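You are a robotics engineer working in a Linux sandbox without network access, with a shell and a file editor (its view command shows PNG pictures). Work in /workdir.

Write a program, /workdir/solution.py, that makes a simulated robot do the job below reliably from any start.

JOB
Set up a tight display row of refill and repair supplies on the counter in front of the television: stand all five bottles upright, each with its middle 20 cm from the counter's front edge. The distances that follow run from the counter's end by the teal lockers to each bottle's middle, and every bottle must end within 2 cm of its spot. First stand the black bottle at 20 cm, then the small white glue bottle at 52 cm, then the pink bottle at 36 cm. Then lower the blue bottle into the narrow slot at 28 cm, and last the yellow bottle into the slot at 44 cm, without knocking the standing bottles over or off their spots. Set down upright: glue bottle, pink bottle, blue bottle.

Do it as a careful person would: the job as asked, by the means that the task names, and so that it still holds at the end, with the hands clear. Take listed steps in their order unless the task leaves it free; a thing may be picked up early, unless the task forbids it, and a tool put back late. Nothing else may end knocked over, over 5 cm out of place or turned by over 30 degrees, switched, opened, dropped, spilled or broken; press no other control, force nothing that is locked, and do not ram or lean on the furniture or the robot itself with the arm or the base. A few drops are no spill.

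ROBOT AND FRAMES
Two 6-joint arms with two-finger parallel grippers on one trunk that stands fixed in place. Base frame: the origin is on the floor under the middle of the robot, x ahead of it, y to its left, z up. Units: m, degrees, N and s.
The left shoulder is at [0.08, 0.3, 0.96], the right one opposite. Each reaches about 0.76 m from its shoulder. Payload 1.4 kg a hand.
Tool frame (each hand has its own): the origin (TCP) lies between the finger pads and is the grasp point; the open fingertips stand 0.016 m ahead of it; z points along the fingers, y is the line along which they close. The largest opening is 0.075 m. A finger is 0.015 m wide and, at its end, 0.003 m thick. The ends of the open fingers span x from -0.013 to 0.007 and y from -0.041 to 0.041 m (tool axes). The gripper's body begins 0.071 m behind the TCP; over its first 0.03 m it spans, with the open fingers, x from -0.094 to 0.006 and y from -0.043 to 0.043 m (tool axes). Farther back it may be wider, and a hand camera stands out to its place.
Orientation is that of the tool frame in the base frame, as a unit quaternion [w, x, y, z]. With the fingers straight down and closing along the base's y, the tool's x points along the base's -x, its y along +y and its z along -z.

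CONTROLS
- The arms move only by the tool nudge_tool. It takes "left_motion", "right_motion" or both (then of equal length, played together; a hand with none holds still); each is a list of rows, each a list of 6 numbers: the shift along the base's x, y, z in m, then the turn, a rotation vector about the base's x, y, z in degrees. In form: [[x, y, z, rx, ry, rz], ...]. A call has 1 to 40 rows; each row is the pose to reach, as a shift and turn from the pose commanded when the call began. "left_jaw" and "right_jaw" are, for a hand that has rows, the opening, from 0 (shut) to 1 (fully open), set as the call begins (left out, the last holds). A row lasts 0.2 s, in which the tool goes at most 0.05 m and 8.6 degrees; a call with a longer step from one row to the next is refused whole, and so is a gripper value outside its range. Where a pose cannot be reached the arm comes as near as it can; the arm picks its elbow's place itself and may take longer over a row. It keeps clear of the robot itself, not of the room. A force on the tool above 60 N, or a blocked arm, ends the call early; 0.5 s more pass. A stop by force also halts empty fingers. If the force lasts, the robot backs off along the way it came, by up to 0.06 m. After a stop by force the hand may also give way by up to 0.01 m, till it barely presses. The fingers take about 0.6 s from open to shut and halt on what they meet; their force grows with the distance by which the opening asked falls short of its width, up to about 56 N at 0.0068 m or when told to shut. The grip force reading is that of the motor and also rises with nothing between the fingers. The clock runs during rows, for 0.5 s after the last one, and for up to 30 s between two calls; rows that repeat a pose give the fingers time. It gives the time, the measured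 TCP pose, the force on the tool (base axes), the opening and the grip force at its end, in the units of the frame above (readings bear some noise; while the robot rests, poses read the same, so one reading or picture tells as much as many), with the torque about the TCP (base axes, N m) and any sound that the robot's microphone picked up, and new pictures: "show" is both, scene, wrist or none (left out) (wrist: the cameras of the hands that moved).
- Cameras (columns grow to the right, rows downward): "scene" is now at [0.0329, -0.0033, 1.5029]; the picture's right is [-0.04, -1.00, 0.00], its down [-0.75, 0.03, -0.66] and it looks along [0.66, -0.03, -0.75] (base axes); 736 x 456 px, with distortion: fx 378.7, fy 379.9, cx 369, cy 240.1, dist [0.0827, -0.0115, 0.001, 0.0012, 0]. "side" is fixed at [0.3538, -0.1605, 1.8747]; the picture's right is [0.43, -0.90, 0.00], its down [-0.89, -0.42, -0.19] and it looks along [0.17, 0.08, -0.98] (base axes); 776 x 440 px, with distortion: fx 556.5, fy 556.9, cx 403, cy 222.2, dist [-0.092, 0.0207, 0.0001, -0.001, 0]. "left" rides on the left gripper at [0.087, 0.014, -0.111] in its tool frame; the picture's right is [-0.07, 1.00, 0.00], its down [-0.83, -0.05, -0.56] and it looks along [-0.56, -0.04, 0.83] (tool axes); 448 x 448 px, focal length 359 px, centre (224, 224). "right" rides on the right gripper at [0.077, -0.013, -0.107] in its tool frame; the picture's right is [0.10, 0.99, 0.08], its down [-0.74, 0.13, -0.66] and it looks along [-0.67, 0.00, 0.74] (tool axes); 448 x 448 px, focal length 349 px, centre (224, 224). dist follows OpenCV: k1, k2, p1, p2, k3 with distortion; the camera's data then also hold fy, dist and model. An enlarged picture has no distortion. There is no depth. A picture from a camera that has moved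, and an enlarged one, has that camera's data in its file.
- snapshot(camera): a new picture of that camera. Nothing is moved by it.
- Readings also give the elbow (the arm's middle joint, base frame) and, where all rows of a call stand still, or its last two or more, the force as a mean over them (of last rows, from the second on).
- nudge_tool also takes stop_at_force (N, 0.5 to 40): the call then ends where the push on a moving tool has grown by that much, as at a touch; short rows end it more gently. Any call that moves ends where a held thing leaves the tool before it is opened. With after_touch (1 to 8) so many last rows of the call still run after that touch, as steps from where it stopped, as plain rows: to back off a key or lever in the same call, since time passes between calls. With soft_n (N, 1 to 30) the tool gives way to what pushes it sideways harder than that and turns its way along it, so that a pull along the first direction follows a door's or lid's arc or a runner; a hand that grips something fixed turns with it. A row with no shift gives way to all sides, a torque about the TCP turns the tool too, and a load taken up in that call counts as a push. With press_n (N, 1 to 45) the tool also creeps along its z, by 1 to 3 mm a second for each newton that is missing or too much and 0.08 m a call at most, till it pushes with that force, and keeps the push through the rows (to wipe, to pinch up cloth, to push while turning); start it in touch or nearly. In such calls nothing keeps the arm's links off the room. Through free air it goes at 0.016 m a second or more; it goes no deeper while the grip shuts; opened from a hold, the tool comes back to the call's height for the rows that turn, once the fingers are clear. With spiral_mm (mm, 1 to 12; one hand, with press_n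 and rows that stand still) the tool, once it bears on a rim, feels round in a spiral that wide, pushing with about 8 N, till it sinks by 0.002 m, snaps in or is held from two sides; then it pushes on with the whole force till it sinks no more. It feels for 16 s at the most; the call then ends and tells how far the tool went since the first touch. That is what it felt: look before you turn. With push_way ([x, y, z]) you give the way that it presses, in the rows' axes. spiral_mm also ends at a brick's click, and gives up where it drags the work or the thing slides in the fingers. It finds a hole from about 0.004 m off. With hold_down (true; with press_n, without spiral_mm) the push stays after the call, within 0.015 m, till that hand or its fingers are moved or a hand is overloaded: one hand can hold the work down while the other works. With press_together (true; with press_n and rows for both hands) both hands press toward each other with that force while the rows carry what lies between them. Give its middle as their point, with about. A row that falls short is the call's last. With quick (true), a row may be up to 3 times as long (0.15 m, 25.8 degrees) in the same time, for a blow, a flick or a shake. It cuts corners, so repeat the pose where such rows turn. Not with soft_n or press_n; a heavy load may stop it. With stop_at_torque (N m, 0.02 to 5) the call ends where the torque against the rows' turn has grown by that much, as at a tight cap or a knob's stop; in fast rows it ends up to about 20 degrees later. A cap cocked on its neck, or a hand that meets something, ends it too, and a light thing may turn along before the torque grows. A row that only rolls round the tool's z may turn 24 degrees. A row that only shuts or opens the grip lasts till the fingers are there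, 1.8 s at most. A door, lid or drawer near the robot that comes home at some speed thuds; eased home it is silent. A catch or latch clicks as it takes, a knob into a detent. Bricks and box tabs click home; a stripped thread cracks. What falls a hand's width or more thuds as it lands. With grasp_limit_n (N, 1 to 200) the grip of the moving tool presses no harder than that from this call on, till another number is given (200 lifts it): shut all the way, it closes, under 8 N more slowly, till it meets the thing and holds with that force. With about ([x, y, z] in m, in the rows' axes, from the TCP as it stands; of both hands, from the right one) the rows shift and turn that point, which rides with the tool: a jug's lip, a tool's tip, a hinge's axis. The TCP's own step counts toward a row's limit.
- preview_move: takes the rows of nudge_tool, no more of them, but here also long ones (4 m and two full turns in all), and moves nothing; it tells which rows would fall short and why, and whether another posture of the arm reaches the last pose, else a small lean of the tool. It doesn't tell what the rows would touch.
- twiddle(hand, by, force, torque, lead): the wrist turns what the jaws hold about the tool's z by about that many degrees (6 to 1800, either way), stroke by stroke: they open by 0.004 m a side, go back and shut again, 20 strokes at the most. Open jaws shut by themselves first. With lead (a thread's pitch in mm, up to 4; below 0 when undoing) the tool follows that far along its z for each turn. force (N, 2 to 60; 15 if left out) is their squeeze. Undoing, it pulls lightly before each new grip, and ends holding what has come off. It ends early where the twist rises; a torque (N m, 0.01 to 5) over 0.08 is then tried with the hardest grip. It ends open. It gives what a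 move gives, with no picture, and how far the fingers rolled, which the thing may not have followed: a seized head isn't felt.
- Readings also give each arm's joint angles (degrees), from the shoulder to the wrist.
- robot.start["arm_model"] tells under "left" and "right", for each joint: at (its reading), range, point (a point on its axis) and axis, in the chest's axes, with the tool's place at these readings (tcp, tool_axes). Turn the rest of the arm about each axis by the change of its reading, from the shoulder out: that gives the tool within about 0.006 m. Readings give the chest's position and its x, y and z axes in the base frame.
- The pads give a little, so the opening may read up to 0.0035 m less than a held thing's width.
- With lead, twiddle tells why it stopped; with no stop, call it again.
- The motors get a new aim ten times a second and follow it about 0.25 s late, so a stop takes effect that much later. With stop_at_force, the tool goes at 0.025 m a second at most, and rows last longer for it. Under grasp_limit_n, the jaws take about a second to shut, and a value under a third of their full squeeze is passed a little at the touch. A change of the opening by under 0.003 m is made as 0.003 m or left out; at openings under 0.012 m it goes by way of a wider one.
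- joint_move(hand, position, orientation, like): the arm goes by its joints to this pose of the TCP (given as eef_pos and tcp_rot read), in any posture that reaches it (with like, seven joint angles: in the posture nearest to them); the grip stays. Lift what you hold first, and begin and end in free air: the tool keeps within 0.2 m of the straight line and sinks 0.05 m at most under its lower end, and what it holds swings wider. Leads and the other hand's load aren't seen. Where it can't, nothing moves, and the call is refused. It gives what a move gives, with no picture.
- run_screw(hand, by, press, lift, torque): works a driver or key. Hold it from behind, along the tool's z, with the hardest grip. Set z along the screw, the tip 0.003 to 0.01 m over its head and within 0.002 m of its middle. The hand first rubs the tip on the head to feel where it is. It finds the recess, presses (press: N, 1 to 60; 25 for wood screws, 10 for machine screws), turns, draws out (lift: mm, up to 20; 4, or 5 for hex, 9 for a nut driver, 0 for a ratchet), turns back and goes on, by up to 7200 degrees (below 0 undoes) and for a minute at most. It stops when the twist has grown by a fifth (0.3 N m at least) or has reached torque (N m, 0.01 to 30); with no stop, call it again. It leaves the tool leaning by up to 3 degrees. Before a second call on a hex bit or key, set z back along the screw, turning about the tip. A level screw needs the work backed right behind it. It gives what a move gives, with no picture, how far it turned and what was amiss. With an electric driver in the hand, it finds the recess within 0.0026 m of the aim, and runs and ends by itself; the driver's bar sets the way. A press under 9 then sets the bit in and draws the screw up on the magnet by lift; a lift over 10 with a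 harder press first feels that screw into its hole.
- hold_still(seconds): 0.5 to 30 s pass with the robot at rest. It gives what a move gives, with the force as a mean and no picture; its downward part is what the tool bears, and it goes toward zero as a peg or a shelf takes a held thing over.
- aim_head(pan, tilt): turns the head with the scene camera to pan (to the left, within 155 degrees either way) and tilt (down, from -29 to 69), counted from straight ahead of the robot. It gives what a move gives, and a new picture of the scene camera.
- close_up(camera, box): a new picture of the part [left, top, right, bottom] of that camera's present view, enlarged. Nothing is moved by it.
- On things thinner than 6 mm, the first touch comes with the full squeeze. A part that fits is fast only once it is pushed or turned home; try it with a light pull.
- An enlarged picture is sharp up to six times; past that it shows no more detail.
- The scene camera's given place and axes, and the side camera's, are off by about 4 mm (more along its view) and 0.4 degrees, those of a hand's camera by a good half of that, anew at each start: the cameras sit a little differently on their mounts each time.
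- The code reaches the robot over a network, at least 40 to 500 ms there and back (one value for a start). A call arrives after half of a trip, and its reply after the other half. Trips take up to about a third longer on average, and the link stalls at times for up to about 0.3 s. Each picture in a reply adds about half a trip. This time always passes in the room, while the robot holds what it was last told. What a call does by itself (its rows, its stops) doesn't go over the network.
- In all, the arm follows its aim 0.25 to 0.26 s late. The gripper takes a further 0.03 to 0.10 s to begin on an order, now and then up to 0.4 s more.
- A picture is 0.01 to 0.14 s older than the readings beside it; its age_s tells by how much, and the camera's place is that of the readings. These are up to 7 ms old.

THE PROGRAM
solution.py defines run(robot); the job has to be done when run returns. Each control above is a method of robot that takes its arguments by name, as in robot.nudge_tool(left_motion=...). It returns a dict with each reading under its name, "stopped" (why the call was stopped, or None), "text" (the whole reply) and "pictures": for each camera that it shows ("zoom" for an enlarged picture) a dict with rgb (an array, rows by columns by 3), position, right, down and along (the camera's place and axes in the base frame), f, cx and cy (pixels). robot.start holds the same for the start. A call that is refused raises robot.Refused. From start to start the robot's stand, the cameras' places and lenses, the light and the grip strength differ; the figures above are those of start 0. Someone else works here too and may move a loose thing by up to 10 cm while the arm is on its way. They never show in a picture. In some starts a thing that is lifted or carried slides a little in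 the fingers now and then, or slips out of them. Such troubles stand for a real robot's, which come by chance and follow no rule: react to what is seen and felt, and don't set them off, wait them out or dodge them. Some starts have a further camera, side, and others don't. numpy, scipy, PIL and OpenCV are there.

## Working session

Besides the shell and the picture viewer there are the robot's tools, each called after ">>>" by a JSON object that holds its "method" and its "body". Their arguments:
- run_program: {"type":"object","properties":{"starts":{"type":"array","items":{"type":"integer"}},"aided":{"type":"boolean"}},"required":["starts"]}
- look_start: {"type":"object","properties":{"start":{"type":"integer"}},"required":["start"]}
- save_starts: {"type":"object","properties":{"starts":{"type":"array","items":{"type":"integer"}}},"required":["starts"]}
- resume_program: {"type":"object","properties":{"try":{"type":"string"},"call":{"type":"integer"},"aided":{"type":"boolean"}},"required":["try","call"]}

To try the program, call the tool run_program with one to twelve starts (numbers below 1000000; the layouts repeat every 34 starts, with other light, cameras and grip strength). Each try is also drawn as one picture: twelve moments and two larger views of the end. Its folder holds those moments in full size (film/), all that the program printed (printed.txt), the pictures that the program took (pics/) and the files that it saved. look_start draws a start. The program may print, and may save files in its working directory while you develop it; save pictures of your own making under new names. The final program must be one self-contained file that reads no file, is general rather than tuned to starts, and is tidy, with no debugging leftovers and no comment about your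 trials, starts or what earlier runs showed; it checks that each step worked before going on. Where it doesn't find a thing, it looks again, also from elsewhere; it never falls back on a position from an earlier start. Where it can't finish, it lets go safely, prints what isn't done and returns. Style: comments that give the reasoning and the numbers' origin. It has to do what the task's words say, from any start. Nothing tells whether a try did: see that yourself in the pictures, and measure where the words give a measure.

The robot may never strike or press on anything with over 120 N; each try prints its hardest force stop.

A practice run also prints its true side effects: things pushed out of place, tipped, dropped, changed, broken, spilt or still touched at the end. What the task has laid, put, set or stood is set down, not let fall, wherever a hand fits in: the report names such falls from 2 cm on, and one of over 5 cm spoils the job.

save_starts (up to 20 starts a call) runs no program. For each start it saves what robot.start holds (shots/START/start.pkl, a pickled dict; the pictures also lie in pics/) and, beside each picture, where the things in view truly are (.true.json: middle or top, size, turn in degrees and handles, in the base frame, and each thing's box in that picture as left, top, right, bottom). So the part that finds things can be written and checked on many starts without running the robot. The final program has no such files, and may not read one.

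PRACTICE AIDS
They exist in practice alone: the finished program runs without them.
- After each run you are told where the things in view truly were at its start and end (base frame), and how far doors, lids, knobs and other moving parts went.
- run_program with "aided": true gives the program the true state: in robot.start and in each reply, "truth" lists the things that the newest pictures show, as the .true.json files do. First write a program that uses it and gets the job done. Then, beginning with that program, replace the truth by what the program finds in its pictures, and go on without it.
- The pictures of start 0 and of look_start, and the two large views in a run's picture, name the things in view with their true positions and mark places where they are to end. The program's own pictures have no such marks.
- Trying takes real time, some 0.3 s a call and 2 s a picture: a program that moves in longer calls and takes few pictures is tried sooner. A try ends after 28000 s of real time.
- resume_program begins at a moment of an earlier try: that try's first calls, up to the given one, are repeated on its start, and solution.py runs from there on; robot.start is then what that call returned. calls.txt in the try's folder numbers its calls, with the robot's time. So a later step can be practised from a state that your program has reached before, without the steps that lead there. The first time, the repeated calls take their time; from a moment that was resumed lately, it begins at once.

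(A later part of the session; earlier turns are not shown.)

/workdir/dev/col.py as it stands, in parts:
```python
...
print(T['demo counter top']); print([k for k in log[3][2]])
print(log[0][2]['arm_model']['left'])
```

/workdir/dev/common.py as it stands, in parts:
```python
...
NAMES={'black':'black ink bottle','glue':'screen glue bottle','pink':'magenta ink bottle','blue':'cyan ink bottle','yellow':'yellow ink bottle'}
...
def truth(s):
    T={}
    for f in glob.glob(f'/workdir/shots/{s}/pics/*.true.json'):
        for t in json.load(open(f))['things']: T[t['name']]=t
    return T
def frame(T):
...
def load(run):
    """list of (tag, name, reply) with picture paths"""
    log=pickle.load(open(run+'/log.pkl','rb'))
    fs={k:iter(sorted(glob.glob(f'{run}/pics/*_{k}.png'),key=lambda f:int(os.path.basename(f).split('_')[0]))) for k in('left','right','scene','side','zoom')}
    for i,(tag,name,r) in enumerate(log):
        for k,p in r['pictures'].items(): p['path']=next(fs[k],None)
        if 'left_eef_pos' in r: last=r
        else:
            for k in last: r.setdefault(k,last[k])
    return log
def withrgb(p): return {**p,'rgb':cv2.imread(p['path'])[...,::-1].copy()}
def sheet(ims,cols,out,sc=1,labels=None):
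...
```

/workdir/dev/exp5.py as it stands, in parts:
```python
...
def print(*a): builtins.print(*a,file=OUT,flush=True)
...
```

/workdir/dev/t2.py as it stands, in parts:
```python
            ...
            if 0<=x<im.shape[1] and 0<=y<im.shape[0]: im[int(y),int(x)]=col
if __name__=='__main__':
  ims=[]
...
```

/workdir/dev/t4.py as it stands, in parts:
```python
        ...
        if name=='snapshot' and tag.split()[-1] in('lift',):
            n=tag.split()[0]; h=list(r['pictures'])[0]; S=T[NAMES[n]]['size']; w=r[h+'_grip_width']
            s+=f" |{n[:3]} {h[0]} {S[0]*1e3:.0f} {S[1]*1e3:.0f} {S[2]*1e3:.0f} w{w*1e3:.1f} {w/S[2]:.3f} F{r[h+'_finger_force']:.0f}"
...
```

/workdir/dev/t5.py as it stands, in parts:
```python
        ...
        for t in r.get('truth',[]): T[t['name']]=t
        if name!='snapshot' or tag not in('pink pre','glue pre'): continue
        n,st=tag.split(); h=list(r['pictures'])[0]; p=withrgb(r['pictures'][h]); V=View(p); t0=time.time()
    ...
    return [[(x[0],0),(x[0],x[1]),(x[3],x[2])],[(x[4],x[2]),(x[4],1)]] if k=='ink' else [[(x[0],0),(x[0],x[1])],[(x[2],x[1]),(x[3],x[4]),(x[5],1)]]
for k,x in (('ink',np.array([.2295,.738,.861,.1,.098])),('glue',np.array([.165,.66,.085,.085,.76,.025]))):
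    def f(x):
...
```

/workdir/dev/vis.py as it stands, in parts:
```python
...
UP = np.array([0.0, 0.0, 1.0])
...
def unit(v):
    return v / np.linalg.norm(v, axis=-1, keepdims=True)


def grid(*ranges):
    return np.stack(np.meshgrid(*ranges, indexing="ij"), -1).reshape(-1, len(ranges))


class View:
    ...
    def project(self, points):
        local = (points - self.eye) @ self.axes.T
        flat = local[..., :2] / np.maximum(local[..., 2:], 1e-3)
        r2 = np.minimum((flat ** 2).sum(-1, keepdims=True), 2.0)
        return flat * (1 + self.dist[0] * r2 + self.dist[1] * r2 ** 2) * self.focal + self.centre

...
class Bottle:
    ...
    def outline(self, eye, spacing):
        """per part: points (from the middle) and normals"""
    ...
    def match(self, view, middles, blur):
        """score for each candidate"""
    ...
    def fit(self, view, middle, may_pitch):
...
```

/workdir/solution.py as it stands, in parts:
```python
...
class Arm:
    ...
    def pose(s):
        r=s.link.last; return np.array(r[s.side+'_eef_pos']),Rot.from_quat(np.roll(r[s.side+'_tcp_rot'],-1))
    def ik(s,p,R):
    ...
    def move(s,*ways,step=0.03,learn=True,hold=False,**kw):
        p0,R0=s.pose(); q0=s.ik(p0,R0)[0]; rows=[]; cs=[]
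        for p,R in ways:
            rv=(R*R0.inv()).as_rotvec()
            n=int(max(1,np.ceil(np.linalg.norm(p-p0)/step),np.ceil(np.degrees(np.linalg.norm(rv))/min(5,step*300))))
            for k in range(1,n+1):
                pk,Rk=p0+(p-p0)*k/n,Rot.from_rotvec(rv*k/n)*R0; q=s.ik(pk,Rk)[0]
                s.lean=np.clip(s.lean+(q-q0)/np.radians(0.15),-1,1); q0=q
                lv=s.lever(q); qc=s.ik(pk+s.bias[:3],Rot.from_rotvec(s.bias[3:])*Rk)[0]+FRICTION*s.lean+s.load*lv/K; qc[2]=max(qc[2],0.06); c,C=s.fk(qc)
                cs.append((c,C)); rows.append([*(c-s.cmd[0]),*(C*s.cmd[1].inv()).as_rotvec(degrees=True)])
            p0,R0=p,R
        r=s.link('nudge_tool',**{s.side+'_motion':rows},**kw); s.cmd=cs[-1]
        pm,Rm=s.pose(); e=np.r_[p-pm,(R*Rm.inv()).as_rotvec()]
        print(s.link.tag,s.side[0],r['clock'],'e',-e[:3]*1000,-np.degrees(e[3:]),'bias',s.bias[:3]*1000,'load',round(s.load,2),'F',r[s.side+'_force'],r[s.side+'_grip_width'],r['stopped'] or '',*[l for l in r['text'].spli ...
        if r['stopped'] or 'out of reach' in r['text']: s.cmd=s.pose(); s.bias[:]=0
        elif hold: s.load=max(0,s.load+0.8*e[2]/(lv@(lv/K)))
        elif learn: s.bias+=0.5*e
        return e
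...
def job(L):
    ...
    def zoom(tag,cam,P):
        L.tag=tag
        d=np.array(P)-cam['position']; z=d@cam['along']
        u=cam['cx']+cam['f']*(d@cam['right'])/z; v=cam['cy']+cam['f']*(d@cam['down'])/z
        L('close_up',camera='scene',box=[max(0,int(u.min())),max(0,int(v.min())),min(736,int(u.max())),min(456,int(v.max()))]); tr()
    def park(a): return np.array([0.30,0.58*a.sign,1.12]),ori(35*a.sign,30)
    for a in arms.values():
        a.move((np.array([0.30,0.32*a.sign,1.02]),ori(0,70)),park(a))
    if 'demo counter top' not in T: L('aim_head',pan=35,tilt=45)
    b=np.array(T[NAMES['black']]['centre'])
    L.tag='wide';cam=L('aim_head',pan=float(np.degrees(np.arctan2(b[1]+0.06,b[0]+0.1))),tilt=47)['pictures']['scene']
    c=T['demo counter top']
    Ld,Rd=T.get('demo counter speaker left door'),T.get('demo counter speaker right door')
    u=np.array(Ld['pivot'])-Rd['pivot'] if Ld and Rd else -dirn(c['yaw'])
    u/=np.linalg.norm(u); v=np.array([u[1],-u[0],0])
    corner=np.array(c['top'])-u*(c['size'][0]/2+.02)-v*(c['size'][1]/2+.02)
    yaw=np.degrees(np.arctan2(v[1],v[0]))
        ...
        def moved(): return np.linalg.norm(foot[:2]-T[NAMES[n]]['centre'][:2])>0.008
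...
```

```bash
cd /workdir/dev; cat > t7.py <<'E'
import sys,re,time
from common import *
from vis import *
np.set_printoptions(precision=2)
R=[];Hs=[];WE={}
for run in sys.argv[1:]:
    log=load(run); T={}
    for tag,name,r in log[:9]:
        for t in r.get('truth',[]): T[t['name']]=t
    z=0.88
    V=View(withrgb(next(r for tag,n,r in log if tag=='survey')['pictures']['zoom'])); B={}
    for n,N in NAMES.items():
        b=B[n]=Bottle(n); M=np.array(T[N]['centre'])+grid(np.arange(-.03,.03,.003),np.arange(-.03,.03,.003),[0])
        m,lean,sup=b.fit(V,M[b.match(V,M,0.005).argmax()],False)
        foot=m-UP*b.height/2; f=(z-V.eye[2])/(foot[2]-V.eye[2]); b.height*=f; b.mid=V.eye+f*(m-V.eye)
    Hm=np.mean([b.height for n,b in B.items() if n!='glue'])
    true=np.linalg.norm(np.subtract(T[NAMES['yellow']]['centre'],T[NAMES['blue']]['centre']))/np.linalg.norm(B['yellow'].mid-B['blue'].mid)
    Hs.append([B[n].height*true/T[N]['size'][2] for n,N in NAMES.items()])
    row=[]
    for n in NAMES:
        b=B[n]
        if n!='glue': b.height=Hm
        r=next((r for tag,nm,r in log if tag==n+' pre' and nm=='snapshot'),None)
        if r is None: continue
        h=list(r['pictures'])[0]; W=View(withrgb(r['pictures'][h]))
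        c=b.mid;a=unit(c-W.eye); sd=unit(np.cross(UP,a)); up=np.cross(a,sd)
        M=c+grid(np.arange(-.03,.031,.015),np.arange(-.036,.037,.003),np.arange(-.04,.041,.004))@np.array([a,sd,up])
        m,lean,sup=b.fit(W,M[b.match(W,M,0.004).argmax()],True)
        WE.setdefault(n,[]).append([*(np.array([a,sd,up])@(W.eye+(m-W.eye)*true-T[NAMES[n]]['centre'])*1000),lean.as_rotvec(degrees=True)@sd])
        if n not in('black','glue'): continue
        base=W.eye-V.eye; seen=(c-V.eye)-(m-W.eye)
        w=next(r for tag,nm,r in log if tag==n+' lift')[h+'_grip_width']
        row+=[(d@base)/(d@seen)/true for d in(base,c-V.eye,(c-V.eye)*[1,1,.5])]+[w/b.height/(0.318 if n=='glue' else .448)/true]
    R.append([1/true]+row); print(run[-7:],(np.array(R[-1])-1)*100)
R=(np.array(R)-1)*100; print(R.mean(0),R.std(0)); A=(R[:,1:5]+R[:,5:9])/2; print(A.mean(0),A.std(0))
for k in range(3): print([(w*A[:,k]+(1-w)*A[:,3]).std().round(2) for w in(.3,.5,.7)])
print('H',np.mean(Hs,0)*100,np.std(Hs,0)*100)
for n in WE: print(n,np.median(WE[n],0),np.std(WE[n],0))
E
python t7.py ../runs/00[78]*
cat > t8.py <<'E'
from common import *
for s in range(34):
    T=truth(s); print(s,[k[13:] for k in T if k.startswith('demo counter')],T.get('demo counter top',{}).get('size'))
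    if s==0: print({k:v for k,v in T.items() if 'bottle' not in k})
E
python t8.py | cut -c1-2500 | head -8
```

```text
_start0 [-0.51  0.18  0.27  0.4  -1.06 -1.14 -1.2  -1.31  0.04]
_start2 [ 1.9   0.54  0.57  0.66 -2.16  0.37  0.23 -0.17  3.11]
_start3 [ 0.82 -1.88 -1.87 -1.64  0.04  1.72  1.31  0.85  1.7 ]
_start4 [-0.71  0.29 -0.03 -0.44  0.72 -2.28 -2.36 -2.49  1.86]
_start7 [-1.54 -0.68 -0.36  0.23  0.17 -2.27 -2.12 -1.86  1.34]
_start9 [-0.85  0.86  0.88  0.83  0.37 -1.24 -1.37 -1.57  2.82]
start11 [ 0.12 -0.74 -0.51 -0.01  0.32 -0.72 -0.82 -1.06  3.48]
start12 [ 0.96  1.3   1.69  2.35  0.66 -0.84 -1.18 -1.72  3.55]
start13 [ 1.46  0.68  0.53  0.17  0.82 -0.2  -0.68 -1.34  5.89]
start14 [ 1.33 -0.51 -0.56 -0.42  1.61 -0.66 -0.87 -0.81  5.69]
start16 [ 2.46  1.18  1.18  0.96 -0.89 -3.34 -2.94 -2.32  3.11]
start18 [-1.7   0.26  0.58  1.15  0.01 -1.8  -1.74 -1.39  3.85]
start20 [1.34 2.69 3.06 3.63 1.41 3.17 2.89 2.36 5.51]
start21 [ 1.88 -0.14 -0.17 -0.33  2.57 -0.34 -0.51 -0.78  6.04]
start32 [ 0.7   1.11  1.19  1.37 -0.49 -1.42 -1.58 -2.04  0.45]
start41 [-1.03  0.2   0.58  1.22 -1.54 -1.08 -0.91 -0.61  1.75]
_start5 [ 0.34  2.79  2.95  3.01  0.13 -2.87 -2.72 -2.2   1.94]
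_start6 [ 0.97  0.4   0.52  0.95 -0.41  1.23  1.17  0.92  2.67]
[ 0.44  0.47  0.58  0.78  0.13 -0.76 -0.86 -0.97  3.04] [1.21 1.11 1.16 1.24 1.11 1.58 1.44 1.24 1.77]
[-0.14 -0.14 -0.1   1.59] [0.93 0.91 0.92 1.32]
[np.float64(1.04), np.float64(0.92), np.float64(0.86)]
[np.float64(1.02), np.float64(0.89), np.float64(0.83)]
[np.float64(1.0), np.float64(0.86), np.float64(0.81)]
H [ 99.66  96.95 100.82 100.13 100.92] [0.44 1.07 0.36 0.54 0.52]
black [ 6.16 -1.08  1.64  1.23] [3.95 2.16 7.2  1.82]
glue [-4.16  0.24  3.16 -0.39] [ 4.56  4.5  10.69  0.71]
pink [-3.23 -1.85 -0.24 -2.03] [4.27 3.42 8.3  1.36]
blue [ 0.19 -0.69  1.52 -1.45] [11.06  9.22  7.83  1.31]
yellow [-3.02 -0.28  4.37 -1.97] [4.4  3.31 8.57 1.2 ]
0 ['top', 'speaker right door', 'speaker left door'] [2.26, 0.54]
{'demo counter top': {'name': 'demo counter top', 'top': [0.831, 0.662, 0.878], 'size': [2.26, 0.54], 'yaw': -95.0}, 'AA battery pack': {'name': 'AA battery pack', 'centre': [0.639, 0.404, 0.888], 'size': [0.095, 0.02, 0.162], 'yaw': -65.0, 'tilt': 90, 'foot_top_z': [0.878, 0.898]}, 'demo counter speaker right door': {'name': 'demo counter speaker right door', 'centre': [0.491, -0.236, 0.467], 'handles': [[0.467, -0.049, 0.718]], 'moves': 'turns', 'axis': [0.0, 0.0, 1.0], 'pivot': [0.463, -0.458, 0.093], 'now': 0.0, 'shut_open': [0.0, 110.0], 'box': [0, 92, 89, 170]}, 'demo counter speaker left door': {'name': 'demo counter speaker left door', 'centre': [0.53, 0.211, 0.467], 'handles': [[0.474, 0.031, 0.718]], 'moves': 'turns', 'axis': [0.0, 0.0, -1.0], 'pivot': [0.542, 0.435, 0.093], 'now': 0.0, 'shut_open': [0.0, 110.0], 'box': [0, 93, 391, 346]}}
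1 ['top', 'speaker left door'] [2.226, 0.532]
2 ['top'] [2.26, 0.54]
3 ['top', 'speaker left door', 'speaker right door'] [2.26, 0.54]
4 ['top', 'speaker left door'] [2.26, 0.54]
5 ['top', 'speaker left door'] [2.26, 0.54]
6 ['top', 'speaker left door'] [2.26, 0.54]
```

```bash
cd /workdir/dev; cat > t9.py <<'E'
import sys,re,time
from common import *
from vis import *
ims=[]
def crop(p,V,b,m,lean,half):
    x,y=V.project(m); k=380/(2*half)
    im=cv2.warpAffine(p['rgb'],np.array([[k,0,190-k*(x-.5)],[0,k,190-k*(y-.5)]]),(380,380),flags=cv2.INTER_CUBIC)
    for pts,_ in b.outline(lean.inv().apply(V.eye-m),0.004):
        for a in (V.project(m+lean.apply(pts))-[x,y])*k+190: cv2.circle(im,tuple(np.int32(a.round())),1,(0,160,0),-1)
    ims.append(im)
for run in sys.argv[1:]:
    log=load(run); T={}
    for tag,name,r in log[:9]:
        for t in r.get('truth',[]): T[t['name']]=t
    for tag,n in(('front','glue'),('glue at','glue'),('blue pre','blue')):
        p=withrgb(list(next(r for tg,nm,r in log if tg==tag and r['pictures'])['pictures'].values())[0]); W=View(p)
        b=Bottle(n); b.height=T[NAMES[n]]['size'][2]; c=np.array(T[NAMES[n]]['centre']);a=unit(c-W.eye); sd=unit(np.cross(UP,a)); up=np.cross(a,sd)
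        M=c+grid(np.arange(-.03,.031,.015),np.arange(-.036,.037,.003),np.arange(-.04,.041,.004))@np.array([a,sd,up])
        m,lean,sup=b.fit(W,M[b.match(W,M,0.004).argmax()],tag!='front')
        if (n=='glue' and run[-2:] in('11','14','21')) or (n=='blue' and np.linalg.norm((m-c)[:2])>.012): crop(p,W,b,m,lean,90 if tag=='front' else 130 if n=='glue' else 200); print(run,tag,(m-c),sup)
sheet(ims,5,'a.png')
E
python t9.py ../runs/00[78]*
```

```text
../runs/007_start2 blue pre [0.0127 0.0028 0.0025] 0.8723404255319149
../runs/007_start7 blue pre [-0.001  -0.0153  0.014 ] 0.7472527472527473
../runs/008_start11 front [ 0.022   0.018  -0.0298] 0.8898305084745762
../runs/008_start11 glue at [ 0.0036  0.0034 -0.0038] 0.8174603174603174
../runs/008_start14 front [ 0.0132 -0.0001 -0.0141] 0.8189655172413793
../runs/008_start14 glue at [0.0009 0.0005 0.0022] 0.8770491803278688
../runs/008_start20 blue pre [ 0.0338 -0.0189  0.0032] 0.5195530726256983
../runs/008_start21 front [ 0.0156  0.0111 -0.008 ] 0.8062015503875969
../runs/008_start21 glue at [ 0.0017 -0.0007  0.0062] 0.6917293233082706
../runs/008_start21 blue pre [-0.006  -0.0266  0.0041] 0.5913978494623656
../runs/008_start41 blue pre [-0.033  -0.0155  0.0129] 0.6978021978021978
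```

View /workdir/dev/a.png

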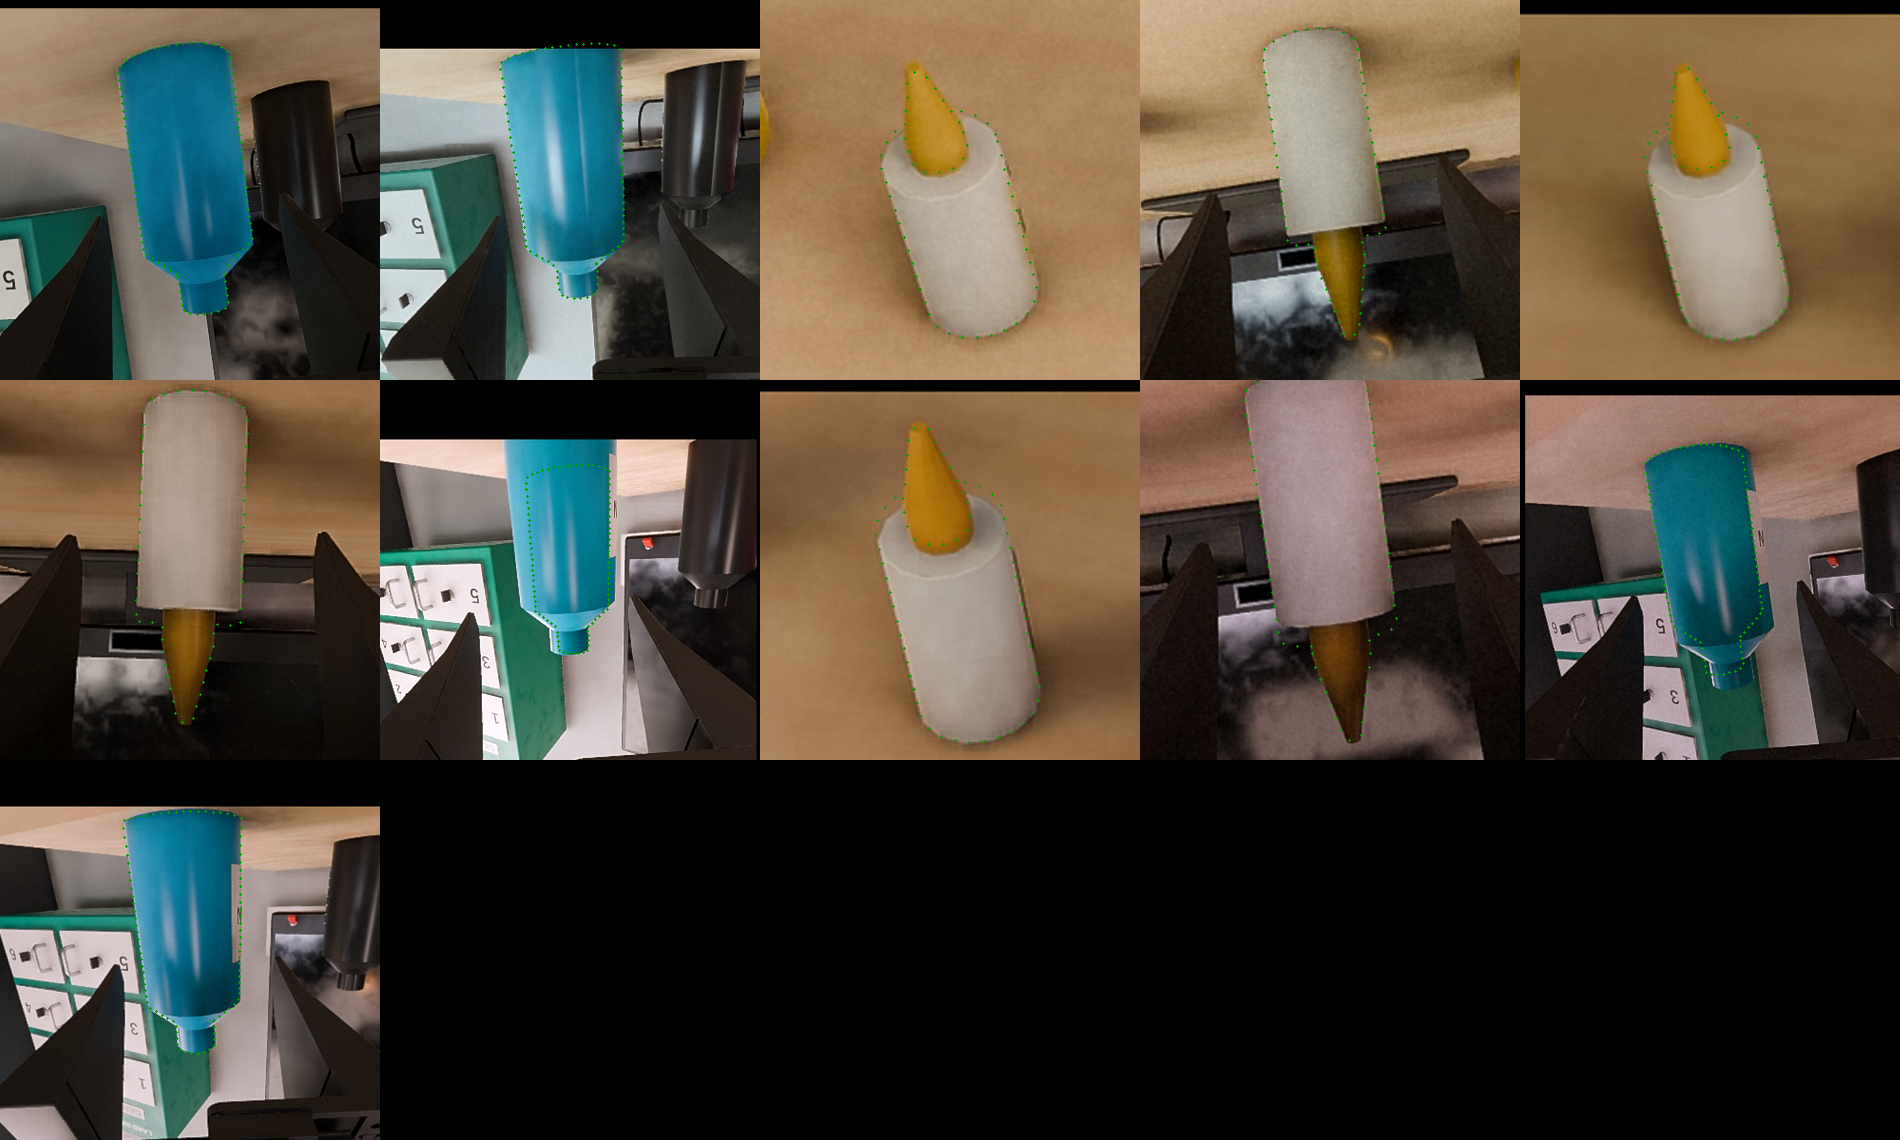

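```bash
cd /workdir/dev; sed -i "s/for k,x in (('ink',np.array(\[.2295,.738,.861,.1,.098\])),('glue',np.array(\[.165,.66,.085,.085,.76,.025\]))):/for k,x in (('glue',np.array([.165,.64,.08,.08,.73,.018])),):/" t5.py; sed -i "s/GLUE = .*/GLUE = [[(0.165, 0.0), (0.165, 0.64)], [(0.08, 0.64), (0.08, 0.73), (0.018, 1.0)]]/" vis.py; python t5.py ../runs/008*; python t7.py ../runs/00[78]* | tail -11
```

```text
glue [0.165 0.688 0.08  0.08  0.714 0.01 ] 0.19785881234707492
glue [0.165 0.692 0.08  0.08  0.718 0.01 ] 0.1922659605845085
glue [0.163 0.694 0.082 0.08  0.718 0.01 ] 0.18366041932091717
[ 0.44  0.47  0.58  0.78  0.13 -0.76 -0.87 -1.02  0.81] [1.21 1.11 1.16 1.24 1.11 1.73 1.65 1.52 1.46]
[-0.14 -0.14 -0.12  0.47] [1.   1.01 1.05 1.16]
[np.float64(0.92), np.float64(0.83), np.float64(0.84)]
[np.float64(0.9), np.float64(0.81), np.float64(0.83)]
[np.float64(0.89), np.float64(0.8), np.float64(0.83)]
H [ 99.66  99.08 100.82 100.13 100.92] [0.44 0.66 0.36 0.54 0.52]
black [ 6.16 -1.08  1.64  1.23] [3.95 2.16 7.2  1.82]
glue [-2.9   0.31  4.05  0.02] [ 3.95  4.12 10.73  0.75]
pink [-3.23 -1.85 -0.24 -2.03] [4.27 3.42 8.3  1.36]
blue [ 0.19 -0.69  1.52 -1.45] [11.06  9.22  7.83  1.31]
yellow [-3.02 -0.28  4.37 -1.97] [4.4  3.31 8.57 1.2 ]
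```

```bash
cd /workdir/dev; sed -i 's/self.res=.*/self.res=np.mean(np.where(weights>0.2,np.minimum(np.abs(offsets-rows@step),.001),.001))/' vis.py; sed -i "s/for k,x in (('glue',/for k,x in (('ink',np.array([.228,.732,.85,.1,.098])),('glue',/" t5.py;  python t5.py ../runs/008*
```

```text
ink [0.228 0.732 0.858 0.092 0.098] 0.3210660512171874
ink [0.228 0.732 0.862 0.092 0.098] 0.32099370996043364
ink [0.228 0.732 0.862 0.09  0.098] 0.32028805786541253
glue [0.165 0.616 0.088 0.08  0.722 0.018] 0.2626602988071526
glue [0.169 0.62  0.084 0.084 0.726 0.018] 0.2303363962209259
glue [0.169 0.62  0.086 0.084 0.728 0.018] 0.22875053372115572
```

```bash
cd /workdir/dev; cat > main.py <<'E'
"""Stand five bottles in a tight row on the counter in front of the television.

The head camera measures the counter's corner and the bottles. A hand takes each bottle
from the front by its body, guided by its own camera, carries it just above the counter
and lowers it onto its spot. The head camera checks the row after every bottle.
Lengths are in metres, in the base frame as the head camera sees it.
"""
from collections import namedtuple
from itertools import product

import cv2
import numpy as np
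from scipy.spatial.transform import Rotation as Rot

# The job: distances from the counter's end, in the order asked, and from its front edge.
SPOTS = {"black": 0.20, "glue": 0.52, "pink": 0.36, "blue": 0.28, "yellow": 0.44}
ROW = 0.20
TOLERANCE = 0.02

# The row lies near the limit of reach, which shrinks with height, so bottles travel low.
CARRY_HEIGHT = 0.025
GRIP_FORCE = 30  # N, ten times the weight of a full ink bottle
FULL_OPENING = 0.075

UP = np.array([0.0, 0.0, 1.0])
LEFT = np.array([0.0, 1.0, 0.0])


class Setback(Exception):
    """A step did not work as planned; the job goes on from a new look."""


def ramp(x, zero, one):
    return np.clip((x - zero) / (one - zero), 0, 1)


def length(v):
    return np.linalg.norm(v, axis=-1)


def unit(v):
    return v / length(v)[..., None]


def around(limit, step):
    return step * np.arange(-round(limit / step), round(limit / step) + 1)


def grid(*ranges):
    return np.stack(np.meshgrid(*ranges, indexing="ij"), -1).reshape(-1, len(ranges))


def level(heading):
    """The level direction so many degrees to the left of straight ahead."""
    angle = np.radians(heading)
    return np.stack([np.cos(angle), np.sin(angle), 0 * angle], -1)


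def heading_of(v):
    return np.degrees(np.arctan2(v[..., 1], v[..., 0]))


def turned(heading):
    return Rot.from_rotvec(np.multiply.outer(heading, UP), degrees=True)


def pointing(heading, pitch):
    """Fingers toward the heading, pitch degrees below level, closing sideways."""
    return turned(heading) * Rot.from_euler("y", 90 + pitch, degrees=True)


# ---------------------------------------------------------------- seeing

class View:
    """A picture with its camera, and how much each pixel is like each colour of the job."""

    WOOD = np.array([0.70, 0.56, 0.42])  # the counter's light oak under neutral light

    def __init__(self, picture):
        self.eye = np.array(picture["position"], float)
        self.axes = np.array([picture[key] for key in ("right", "down", "along")], float)
        self.focal = np.array([picture["f"], picture.get("fy", picture["f"])])
        self.centre = np.array([picture["cx"], picture["cy"]])
        self.radial = picture.get("dist", (0, 0))[:2]
        self.rgb = cv2.GaussianBlur(np.float32(picture["rgb"]) / 255, (0, 0), 0.8)
        self.size = np.array(self.rgb.shape[1::-1])

        # Wood fills most of what lies below the horizon, so it serves as the grey card.
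        pixels = np.dstack(np.meshgrid(*map(np.arange, self.size)))
        below = (pixels - self.centre) / self.focal @ self.axes[:2, 2] + self.axes[2, 2] < 0.05
        hue, sat, val = cv2.split(cv2.cvtColor(self.rgb, cv2.COLOR_RGB2HSV))
        woody = below & (hue > 8) & (hue < 60) & (sat > 0.08) & (sat < 0.7) & (val > 0.2)
        if woody.sum() > 500:
            self.rgb *= np.float32(self.WOOD / np.median(self.rgb[woody], axis=0))
            hue, sat, val = cv2.split(cv2.cvtColor(self.rgb, cv2.COLOR_RGB2HSV))

        def tint(middle, near, far, pale, rich):
            off = np.abs((hue - middle + 180) % 360 - 180)
            return ramp(off, far, near) * ramp(sat, pale, rich) * ramp(val, 0.1, 0.3)

        # Wide ramps, since it is the step across an outline that counts, not the level.
        self.likeness = {
            "black": ramp(val, 0.6, 0.08),
            "white": ramp(sat, 0.52, 0.18) * ramp(val, 0.3, 0.55),
            "pink": tint(338, 20, 36, 0.25, 0.5),
            "blue": tint(195, 16, 30, 0.2, 0.45),
            "yellow": tint(46, 8, 20, 0.35, 0.65) * ramp(val, 0.25, 0.45),
            "wood": tint(30, 10, 20, 0.14, 0.28),
        }

    def project(self, points):
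        local = (points - self.eye) @ self.axes.T
        flat = local[..., :2] / np.maximum(local[..., 2:], 1e-3)
        r2 = np.minimum((flat ** 2).sum(-1, keepdims=True), 2.0)
        return flat * (1 + self.radial[0] * r2 + self.radial[1] * r2 ** 2) * self.focal + self.centre

    def sample(self, image, points):
        """The image at a table of points; NaN outside the picture."""
        where = np.float32(self.project(points) - 0.5)
        return np.concatenate([  # OpenCV takes fewer than 2**15 rows at a time
            cv2.remap(image, where[k:k + 30000], None, cv2.INTER_LINEAR, borderValue=(np.nan,) * 4)
            for k in range(0, len(where), 30000)])

    def along(self, image, starts, runs, count=24):
        """The image on each of the lines from a start along its run."""
        shares = np.linspace(0.05, 0.95, count)[:, None]
        return self.sample(image, starts[..., None, :] + shares * runs[..., None, :])

    def edge(self, starts, runs, across, strong):
        """For each line, 0 to 1: how its colour step compares with a strong one."""
        one, other = (self.along(self.rgb, starts + side, runs) for side in (across, -across))
        return np.tanh(length(np.nan_to_num(one - other).mean(1)) / strong)


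class Bottle:
    """A bottle's shape and place, and the means to find it in a picture."""

    # Body and cap as (radius, level) in shares of the height, traced from their outlines.
    INK = [[(0.229, 0.0), (0.229, 0.732), (0.098, 0.855)], [(0.098, 0.855), (0.098, 1.0)]]
    GLUE = [[(0.168, 0.0), (0.168, 0.622)], [(0.084, 0.622), (0.084, 0.728), (0.018, 1.0)]]
    LABEL = (0.2, 0.62)  # between these levels a label may hide the ink's colour

    def __init__(self, name):
        self.name = name
        self.is_ink = name != "glue"
        self.parts = self.INK if self.is_ink else self.GLUE
        self.colours = (name, name) if self.is_ink else ("white", "yellow")
        self.height = 0.122 if self.is_ink else 0.096  # the usual size, till it is measured
        self.foot = None
        self.seen = False
        self.placings = 0

    @property
    def middle(self):
        return self.foot + UP * self.height / 2

    @property
    def radius(self):
        return self.parts[0][0][0] * self.height

    @property
    def grip_level(self):
        """As high as the pads still lie wholly on the straight body; caps give no hold."""
        return self.parts[0][1][1] * self.height - 0.012

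    def distance(self, points):
        """About how far the points are from the body and the cone over shoulder and cap."""
        away, up = length((points - self.foot)[..., :2]), points[..., 2] - self.foot[2]
        (r0, z0), (r1, z1) = np.array([self.parts[0][1], self.parts[1][-1]]) * self.height
        cone = ((away - r0) * (z1 - z0) + (up - z0) * (r0 - r1)) / np.hypot(z1 - z0, r0 - r1)
        return np.max([away - r0, cone, up - z1], axis=0)

    def outline(self, eye, spacing):
        """Colour, outline points and outward normals of body and cap, about the middle."""
        ahead = unit(-eye)
        side = unit(np.cross(ahead, UP))
        screen = np.array([side, np.cross(ahead, side)]).T

        def flat(points):
            return np.float32(points @ screen * length(eye) / ((points - eye) @ ahead)[:, None])

        circle = level(np.arange(0, 360, 6.0))
        loops = []
        for part in self.parts:
            rims = np.vstack([r * circle + (z - 0.5) * UP for r, z in part]) * self.height
            hull = cv2.convexHull(flat(rims) * 1000, returnPoints=False)[:, 0]
            loops.append(rims[np.r_[hull, hull[0]]])
        for colour, loop, other in zip(self.colours, loops, map(flat, loops[::-1])):
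            run = np.r_[0, np.cumsum(length(np.diff(flat(loop), axis=0)))]
            at = np.arange(spacing / 2, run[-1], spacing)
            points = np.stack([np.interp(at, run, column) for column in loop.T], 1)
            normals = unit(np.cross(np.diff(loop, axis=0)[np.searchsorted(run, at) - 1], points - eye))
            normals *= np.sign(((points - loop.mean(0)) * normals).sum(1))[:, None]
            keep = np.array([cv2.pointPolygonTest(other, tuple(p), False) < 0 for p in flat(points)])
            if self.is_ink:
                share = points[:, 2] / self.height + 0.5
                keep &= (share < self.LABEL[0]) | (share > self.LABEL[1]) | (np.arange(len(at)) % 3 == 0)
            yield colour, points[keep], normals[keep]

    def match(self, view, middles, blur):
        """For each middle, 0 to 1: is there the bottle's colour just inside its outline only?"""
        eyes = view.eye - middles
        usual = np.array([np.median(length(eyes[:, :2])), 0, np.median(eyes[:, 2])])
        facing = turned(-heading_of(eyes)).as_matrix()
        scores = []
        for colour, points, normals in self.outline(usual, self.height / 20):
            inner, outer = (view.sample(view.likeness[colour], middles[:, None] + (points + d * normals) @ facing)
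                            for d in (-blur, blur))
            scores.append(np.nan_to_num(0.3 * inner + 0.7 * ramp(inner - outer, 0, 0.5), nan=0.3))
        return np.hstack(scores).mean(1)

    def fit(self, view, middle, may_pitch=False):
        """Draw the outline onto the nearest edges. Gives middle, lean and the share that fits."""
        lean = Rot.identity()
        ahead = unit(middle - view.eye)
        # Leaning toward the camera shows only from near by; otherwise it is held at nought.
        prior = np.diag([1e-3] * 3 + [5e-4] * 3)
        prior[3:, 3:] += (0 if may_pitch else 10) * (np.eye(3) - np.outer(ahead, ahead))
        for span in (0.006, 0.004, 0.003, 0.002, 0.002):
            steps = around(span + 0.002, 0.00025)
            rows, gaps, weights = [], [], []
            for colour, points, normals in self.outline(lean.inv().apply(view.eye - middle), 0.002):
                points, normals = lean.apply(points), lean.apply(normals)
                across = middle + points[:, None] + steps[:, None] * normals[:, None]
                like, rgb = view.sample(view.likeness[colour], across), view.sample(view.rgb, across)
                # The sharpest change within 1 mm, where the likeness falls within 4 mm.
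                edge = np.nan_to_num(length(rgb[:, 6:-10] - rgb[:, 10:-6])
                                     * ramp(like[:, :-16] - like[:, 16:], 0.02, 0.25))
                best = edge.argmax(1)
                rows.append(np.c_[normals, np.cross(points, normals)])
                gaps.append(steps[8 + best])
                weights.append(ramp(edge.max(1), 0.005, 0.05) * (best > 0) * (best < edge.shape[1] - 1))
            rows, gaps, weights = np.vstack(rows), np.hstack(gaps), np.hstack(weights)
            pull, step = prior @ np.r_[0, 0, 0, lean.as_rotvec()], np.zeros(6)
            for _ in range(8):
                trust = weights / (1 + ((gaps - rows @ step) / (span / 4)) ** 2)
                step = np.linalg.solve(rows.T @ (rows * trust[:, None]) + prior, rows.T @ (trust * gaps) - pull)
            step /= max(1, length(step[:3]) / 0.05)
            middle, lean = middle + step[:3], Rot.from_rotvec(step[3:]) * lean
        return middle, lean, np.mean((weights > 0.2) & (np.abs(gaps - rows @ step) < 0.001))

    def sight(self, view, spread):
        """Middle and lean as a hand's camera sees them, or None if it is not about there."""
        ahead = unit(self.middle - view.eye)
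        side = unit(np.cross(UP, ahead))
        sheet = grid(around(min(spread, 0.03), 0.003), around(spread, 0.004)) @ [side, np.cross(ahead, side)]
        guesses = []
        for depth in around(spread, 0.012):
            middles = self.middle + depth * ahead + sheet
            scores = self.match(view, middles, 0.004)
            guesses.append((scores.max(), middles[scores.argmax()]))
        guesses.sort(key=lambda guess: -guess[0])
        middle, lean, share = max((self.fit(view, guess, True) for _, guess in guesses[:3]), key=lambda f: f[2])
        note("sight", self.name, round(guesses[0][0], 2), round(share, 2), (middle - self.middle) * 1e3, lean.as_rotvec(degrees=True))  #DBG
        # A patch of the right colour with no outline scores 0.3, and half an outline fits anything.
        found = guesses[0][0] > 0.45 and share > 0.5 and lean.magnitude() < np.radians(15)
        return (middle, lean) if found and length(middle - self.middle) < 1.5 * spread else None


class Scene:
    """What the head camera knows: the counter's corner and edges, and the bottles on it.

    One camera gives everything but the scale. The top is first taken to be at a usual
    counter's height; hands and grips then serve as rulers, and all is scaled about the eye.
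    """

    HEAD_AIMS = [(0, 47), (-20, 47), (20, 47), (0, 35), (-40, 52), (40, 52)]

    def __init__(self, link):
        self.link = link
        self.bottles = [Bottle(name) for name in SPOTS]
        self.top = 0.88
        self.rulers = {}
        self.scale = 1.0
        self.wide = self.corner = self.along = self.inward = None

    def point(self, from_end, from_front):
        return self.corner + np.multiply.outer(from_end, self.along) + np.multiply.outer(from_front, self.inward)

    def measure(self, point):
        """Distances from the counter's end and from its front edge."""
        return np.linalg.solve(np.array([self.along, self.inward]).T[:2], (point - self.corner)[:2])

    def miss(self, bottle):
        return self.measure(bottle.foot) - (SPOTS[bottle.name], ROW)

    def aim(self, pan, tilt):
        self.wide = View(self.link("aim_head", pan=float(pan), tilt=float(tilt))["pictures"]["scene"])

    def close_up(self, points):
        pixels = np.clip(self.wide.project(np.array(points)), 8, self.wide.size - 8)
        box = [*(pixels.min(0) - 8), *(pixels.max(0) + 8)]
        return View(self.link("close_up", camera="scene", box=[int(b) for b in box])["pictures"]["zoom"])

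    def find_counter(self):
        """Look round till bottles, and to their right the counter's corner, are in view."""
        places = grid(np.arange(0.35, 0.85, 0.006), around(0.7, 0.006), [self.top])
        for pan, tilt in self.HEAD_AIMS:
            self.aim(pan, tilt)
            scores = [b.match(self.wide, places + UP * b.height / 2, 0.006) for b in self.bottles]
            feet = [places[score.argmax()] for score in scores if score.max() > 0.6]
            note("wide", [round(s.max(), 2) for s in scores])  #DBG
            if len(feet) >= 3 and self.find_edges(np.median(feet, axis=0)):
                return True
        return False

    def find_edges(self, inside):
        """Measure the end, the corner and the front edge from a point among the bottles."""
        def end_line(view, start, heading, shifts, turns, across):
            shift, turn = grid(shifts, turns).T
            starts, ways = start + shift[:, None] * LEFT, level(heading + turn)
            score = 0
            for piece in (starts + a * ways for a in (0, 0.08, 0.16, 0.24, 0.32)):
                wood = np.nan_to_num(view.along(view.likeness["wood"], piece + 0.015 * LEFT, 0.08 * ways, 6))
                score += view.edge(piece, 0.08 * ways, across * LEFT, 0.15) * ramp(wood.mean(1), 0, 0.5) / 5
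            best = score.argmax()
            note("end", round(score[best], 2), shift[best], turn[best], score[np.abs(shift - shift[best]) > 4 * across].max())  #DBG
            return starts[best], heading + turn[best], score[best]

        # The end is the long straight edge with wood on its left.
        start, heading, _ = end_line(self.wide, inside, 0, -np.arange(0, 0.7, 0.003), around(20, 1), 0.004)
        view = self.close_up([start + a * level(heading) + b * LEFT for a in (0, 0.4) for b in (-0.03, 0.03)])
        start, heading, sure = end_line(view, start, heading, around(0.008, 0.00025), around(2, 0.05), 0.0007)
        inward, along = level(heading), level(heading + 90)

        # The front edge is wood against wood and faint. But at the corner the slab stands out
        # against the room: its edge turns down, and below it the cabinet steps back.
        view = self.close_up([start + a * inward + b * along for a in (-0.26, 0.02) for b in (-0.03, 0.16)])
        back, thick = grid(np.arange(0, 0.22, 0.0005), np.arange(0.02, 0.05, 0.0005)).T
        upper = start - back[:, None] * inward
        lower = upper - thick[:, None] * UP
        score = (view.edge(upper, 0.03 * inward, 0.0006 * along, 0.3)
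                 + view.edge(upper, lower - upper, 0.0006 * along, 0.3)
                 + view.edge(lower, 0.015 * along, 0.0006 * inward, 0.3)
                 + view.edge(upper + 0.03 * along, 0.12 * along, 0.0006 * inward, 0.04) / 2
                 + view.edge(lower + 0.03 * along, 0.12 * along, 0.0006 * inward, 0.04) / 2) / 4
        best = score.argmax()
        note("corner", round(score[best], 2), round(score[np.abs(back - back[best]) > 0.004].max(), 2), back[best], thick[best])  #DBG
        self.corner, self.along, self.inward = upper[best], along, inward

        # Summed over the row's length, the slab's two faint edges give their direction.
        view = self.close_up(self.point(*grid([0.1, 0.7], [-0.07, 0.04]).T))
        ways = level(heading + 90 + around(1.5, 0.025))
        fits = sum(view.edge(corner + a * ways, 0.05 * ways, 0.001 * inward, 0.04)
                   for corner in (upper[best], lower[best]) for a in np.arange(0.1, 0.66, 0.05)) / 24
        self.along = ways[fits.argmax()]
        note("front", round(fits.max(), 2), round(np.median(fits), 2), heading_of(self.along) - heading - 90)  #DBG
        return sure > 0.45 and score[best] > 0.5 and fits.max() > 1.4 * np.median(fits)

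    def locate(self):
        """Foot and height of each bottle that is seen standing on this stretch of counter."""
        corners = self.point(*grid([-0.02, 0.8], [-0.02, 0.33]).T)
        view = self.close_up([*corners, *(corners + 0.13 * UP)])
        places = self.point(*grid(np.arange(0.01, 0.8, 0.004), np.arange(0.005, 0.33, 0.004)).T)
        found = {}
        for bottle in self.bottles:
            middles = places + UP * bottle.height / 2
            scores = bottle.match(view, middles, 0.005)
            middle, lean, share = bottle.fit(view, middles[scores.argmax()])
            # Along the line of sight, size and distance trade off; the foot is on the counter.
            size = (self.top - view.eye[2]) / (middle[2] - bottle.height / 2 - view.eye[2])
            height = bottle.height * (size if bottle.foot is None else 1)
            ray = middle - view.eye
            foot = view.eye + ray * (self.top + height / 2 - view.eye[2]) / ray[2] - UP * height / 2
            note("locate", bottle.name, round(scores.max(), 2), round(share, 2), round(size, 3), round(np.degrees(lean.magnitude()), 1), self.measure(foot) * 1e3)  #DBG
            doubt = 0.25 if bottle.foot is None else 0.06
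            if scores.max() > 0.55 and share > 0.55 and abs(size - 1) < doubt and lean.magnitude() < np.radians(6):
                found[bottle] = foot, height
        return found

    def survey(self):
        """Renew all bottles' places, with the head turned a little if one is not found."""
        found = self.locate()
        facing = heading_of(self.point(0.36, ROW))
        for pan, tilt in ((facing - 12, 42), (facing + 12, 52), (facing, 47)):
            if len(found) < len(self.bottles):
                self.aim(pan, tilt)
                found.update(self.locate())
        inks = [height for bottle, (_, height) in found.items() if bottle.is_ink]
        for bottle in self.bottles:
            bottle.seen = bottle in found
            if bottle.seen:
                bottle.foot, bottle.height = found[bottle]
                if bottle.is_ink and abs(bottle.height / np.median(inks) - 1) < 0.02:
                    bottle.height = np.median(inks)  # within what can be measured they are alike

    def check_unmoved(self):
        """With an arm in the picture, a bottle may be hidden; one seen elsewhere was moved."""
        for bottle, (foot, _) in self.locate().items():
            if bottle.seen and length(foot - bottle.foot) > 0.008:
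                raise Setback(f"the {bottle.name} bottle has moved")

    def rescale(self, ruler, factor, error):
        """A ruler, good to a share error, says that all is factor times as big as thought."""
        self.rulers[ruler] = self.scale * factor, error ** -2
        scales, weights = zip(*self.rulers.values())
        change = np.average(scales, weights=weights) / self.scale
        eye = self.wide.eye
        self.scale *= change
        self.corner = eye + change * (self.corner - eye)
        self.top = self.corner[2]
        for bottle in self.bottles:
            bottle.height *= change
            if bottle.foot is not None:
                bottle.foot = eye + change * (bottle.foot - eye)
        note("scale", ruler, round(self.rulers[ruler][0], 4), round(self.scale, 4))  #DBG


# ---------------------------------------------------------------- moving

class Link:
    """The robot with its newest readings; replies that only bring a picture have none."""

    def __init__(self, robot):
        self.robot, self.readings = robot, robot.start

    def __call__(self, control, **arguments):
        try:
            reply = getattr(self.robot, control)(**arguments)
        except self.robot.Refused as refusal:
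            raise Setback(f"{control} was refused: {refusal}") from refusal
        if "left_eef_pos" in reply:
            self.readings = reply
        return reply


class Arm:
    """One arm, commanded in the head camera's frame and helped over its soft joints."""

    # From robot.start["arm_model"]: a turning base, three links in a vertical plane, a wrist.
    SHOULDER = 0.02
    LINKS = np.array([0.264, 0.2523, 0.074])
    WRIST_TO_TCP = np.array([0.044, 0.0, 0.1663])
    # From the lag between commanded and read joint angles: give under load, and friction.
    STIFFNESS = np.array([80.0, 80, 80, 10, 10, 10])  # N m / rad
    FRICTION = np.radians([0.2, 0.6, 0.5, 0.47, 0.35, 0.25])

    def __init__(self, link, side):
        self.link, self.side = link, side
        self.outward = 1 if side == "left" else -1
        self.root = np.array([0.06, 0.3 * self.outward, 0.96])
        # How the readings differ from where the hand truly is, as its camera finds out.
        self.offset, self.twist = np.zeros(3), Rot.identity()
        self.command = self.reading()
        self.direction = np.zeros(6)  # the way that each joint last turned, -1 to 1
        self.bias = np.zeros(6)  # what is left of the lag, as a shift and a turn
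        self.load = 0.0  # N
        position, rotation = self.reading()
        self.camera = rotation.inv().apply(link.readings["pictures"][side]["position"] - position)

    def reading(self):
        readings = self.link.readings
        return (np.array(readings[self.side + "_eef_pos"]),
                Rot.from_quat(np.roll(readings[self.side + "_tcp_rot"], -1)))

    def pose(self):
        position, rotation = self.reading()
        return position - self.offset, self.twist.inv() * rotation

    def opening(self):
        return self.link.readings[self.side + "_grip_width"]

    def look(self):
        view = View(self.link("snapshot", camera=self.side)["pictures"][self.side])
        view.eye = self.pose()[0] + self.twist.inv().apply(view.eye - self.reading()[0])
        view.axes = self.twist.inv().apply(view.axes)
        return view

    def joints(self, position, rotation):
        """Joint angles (elbow up) for poses as read, and how far the arm is from full stretch."""
        upper, fore, last = self.LINKS
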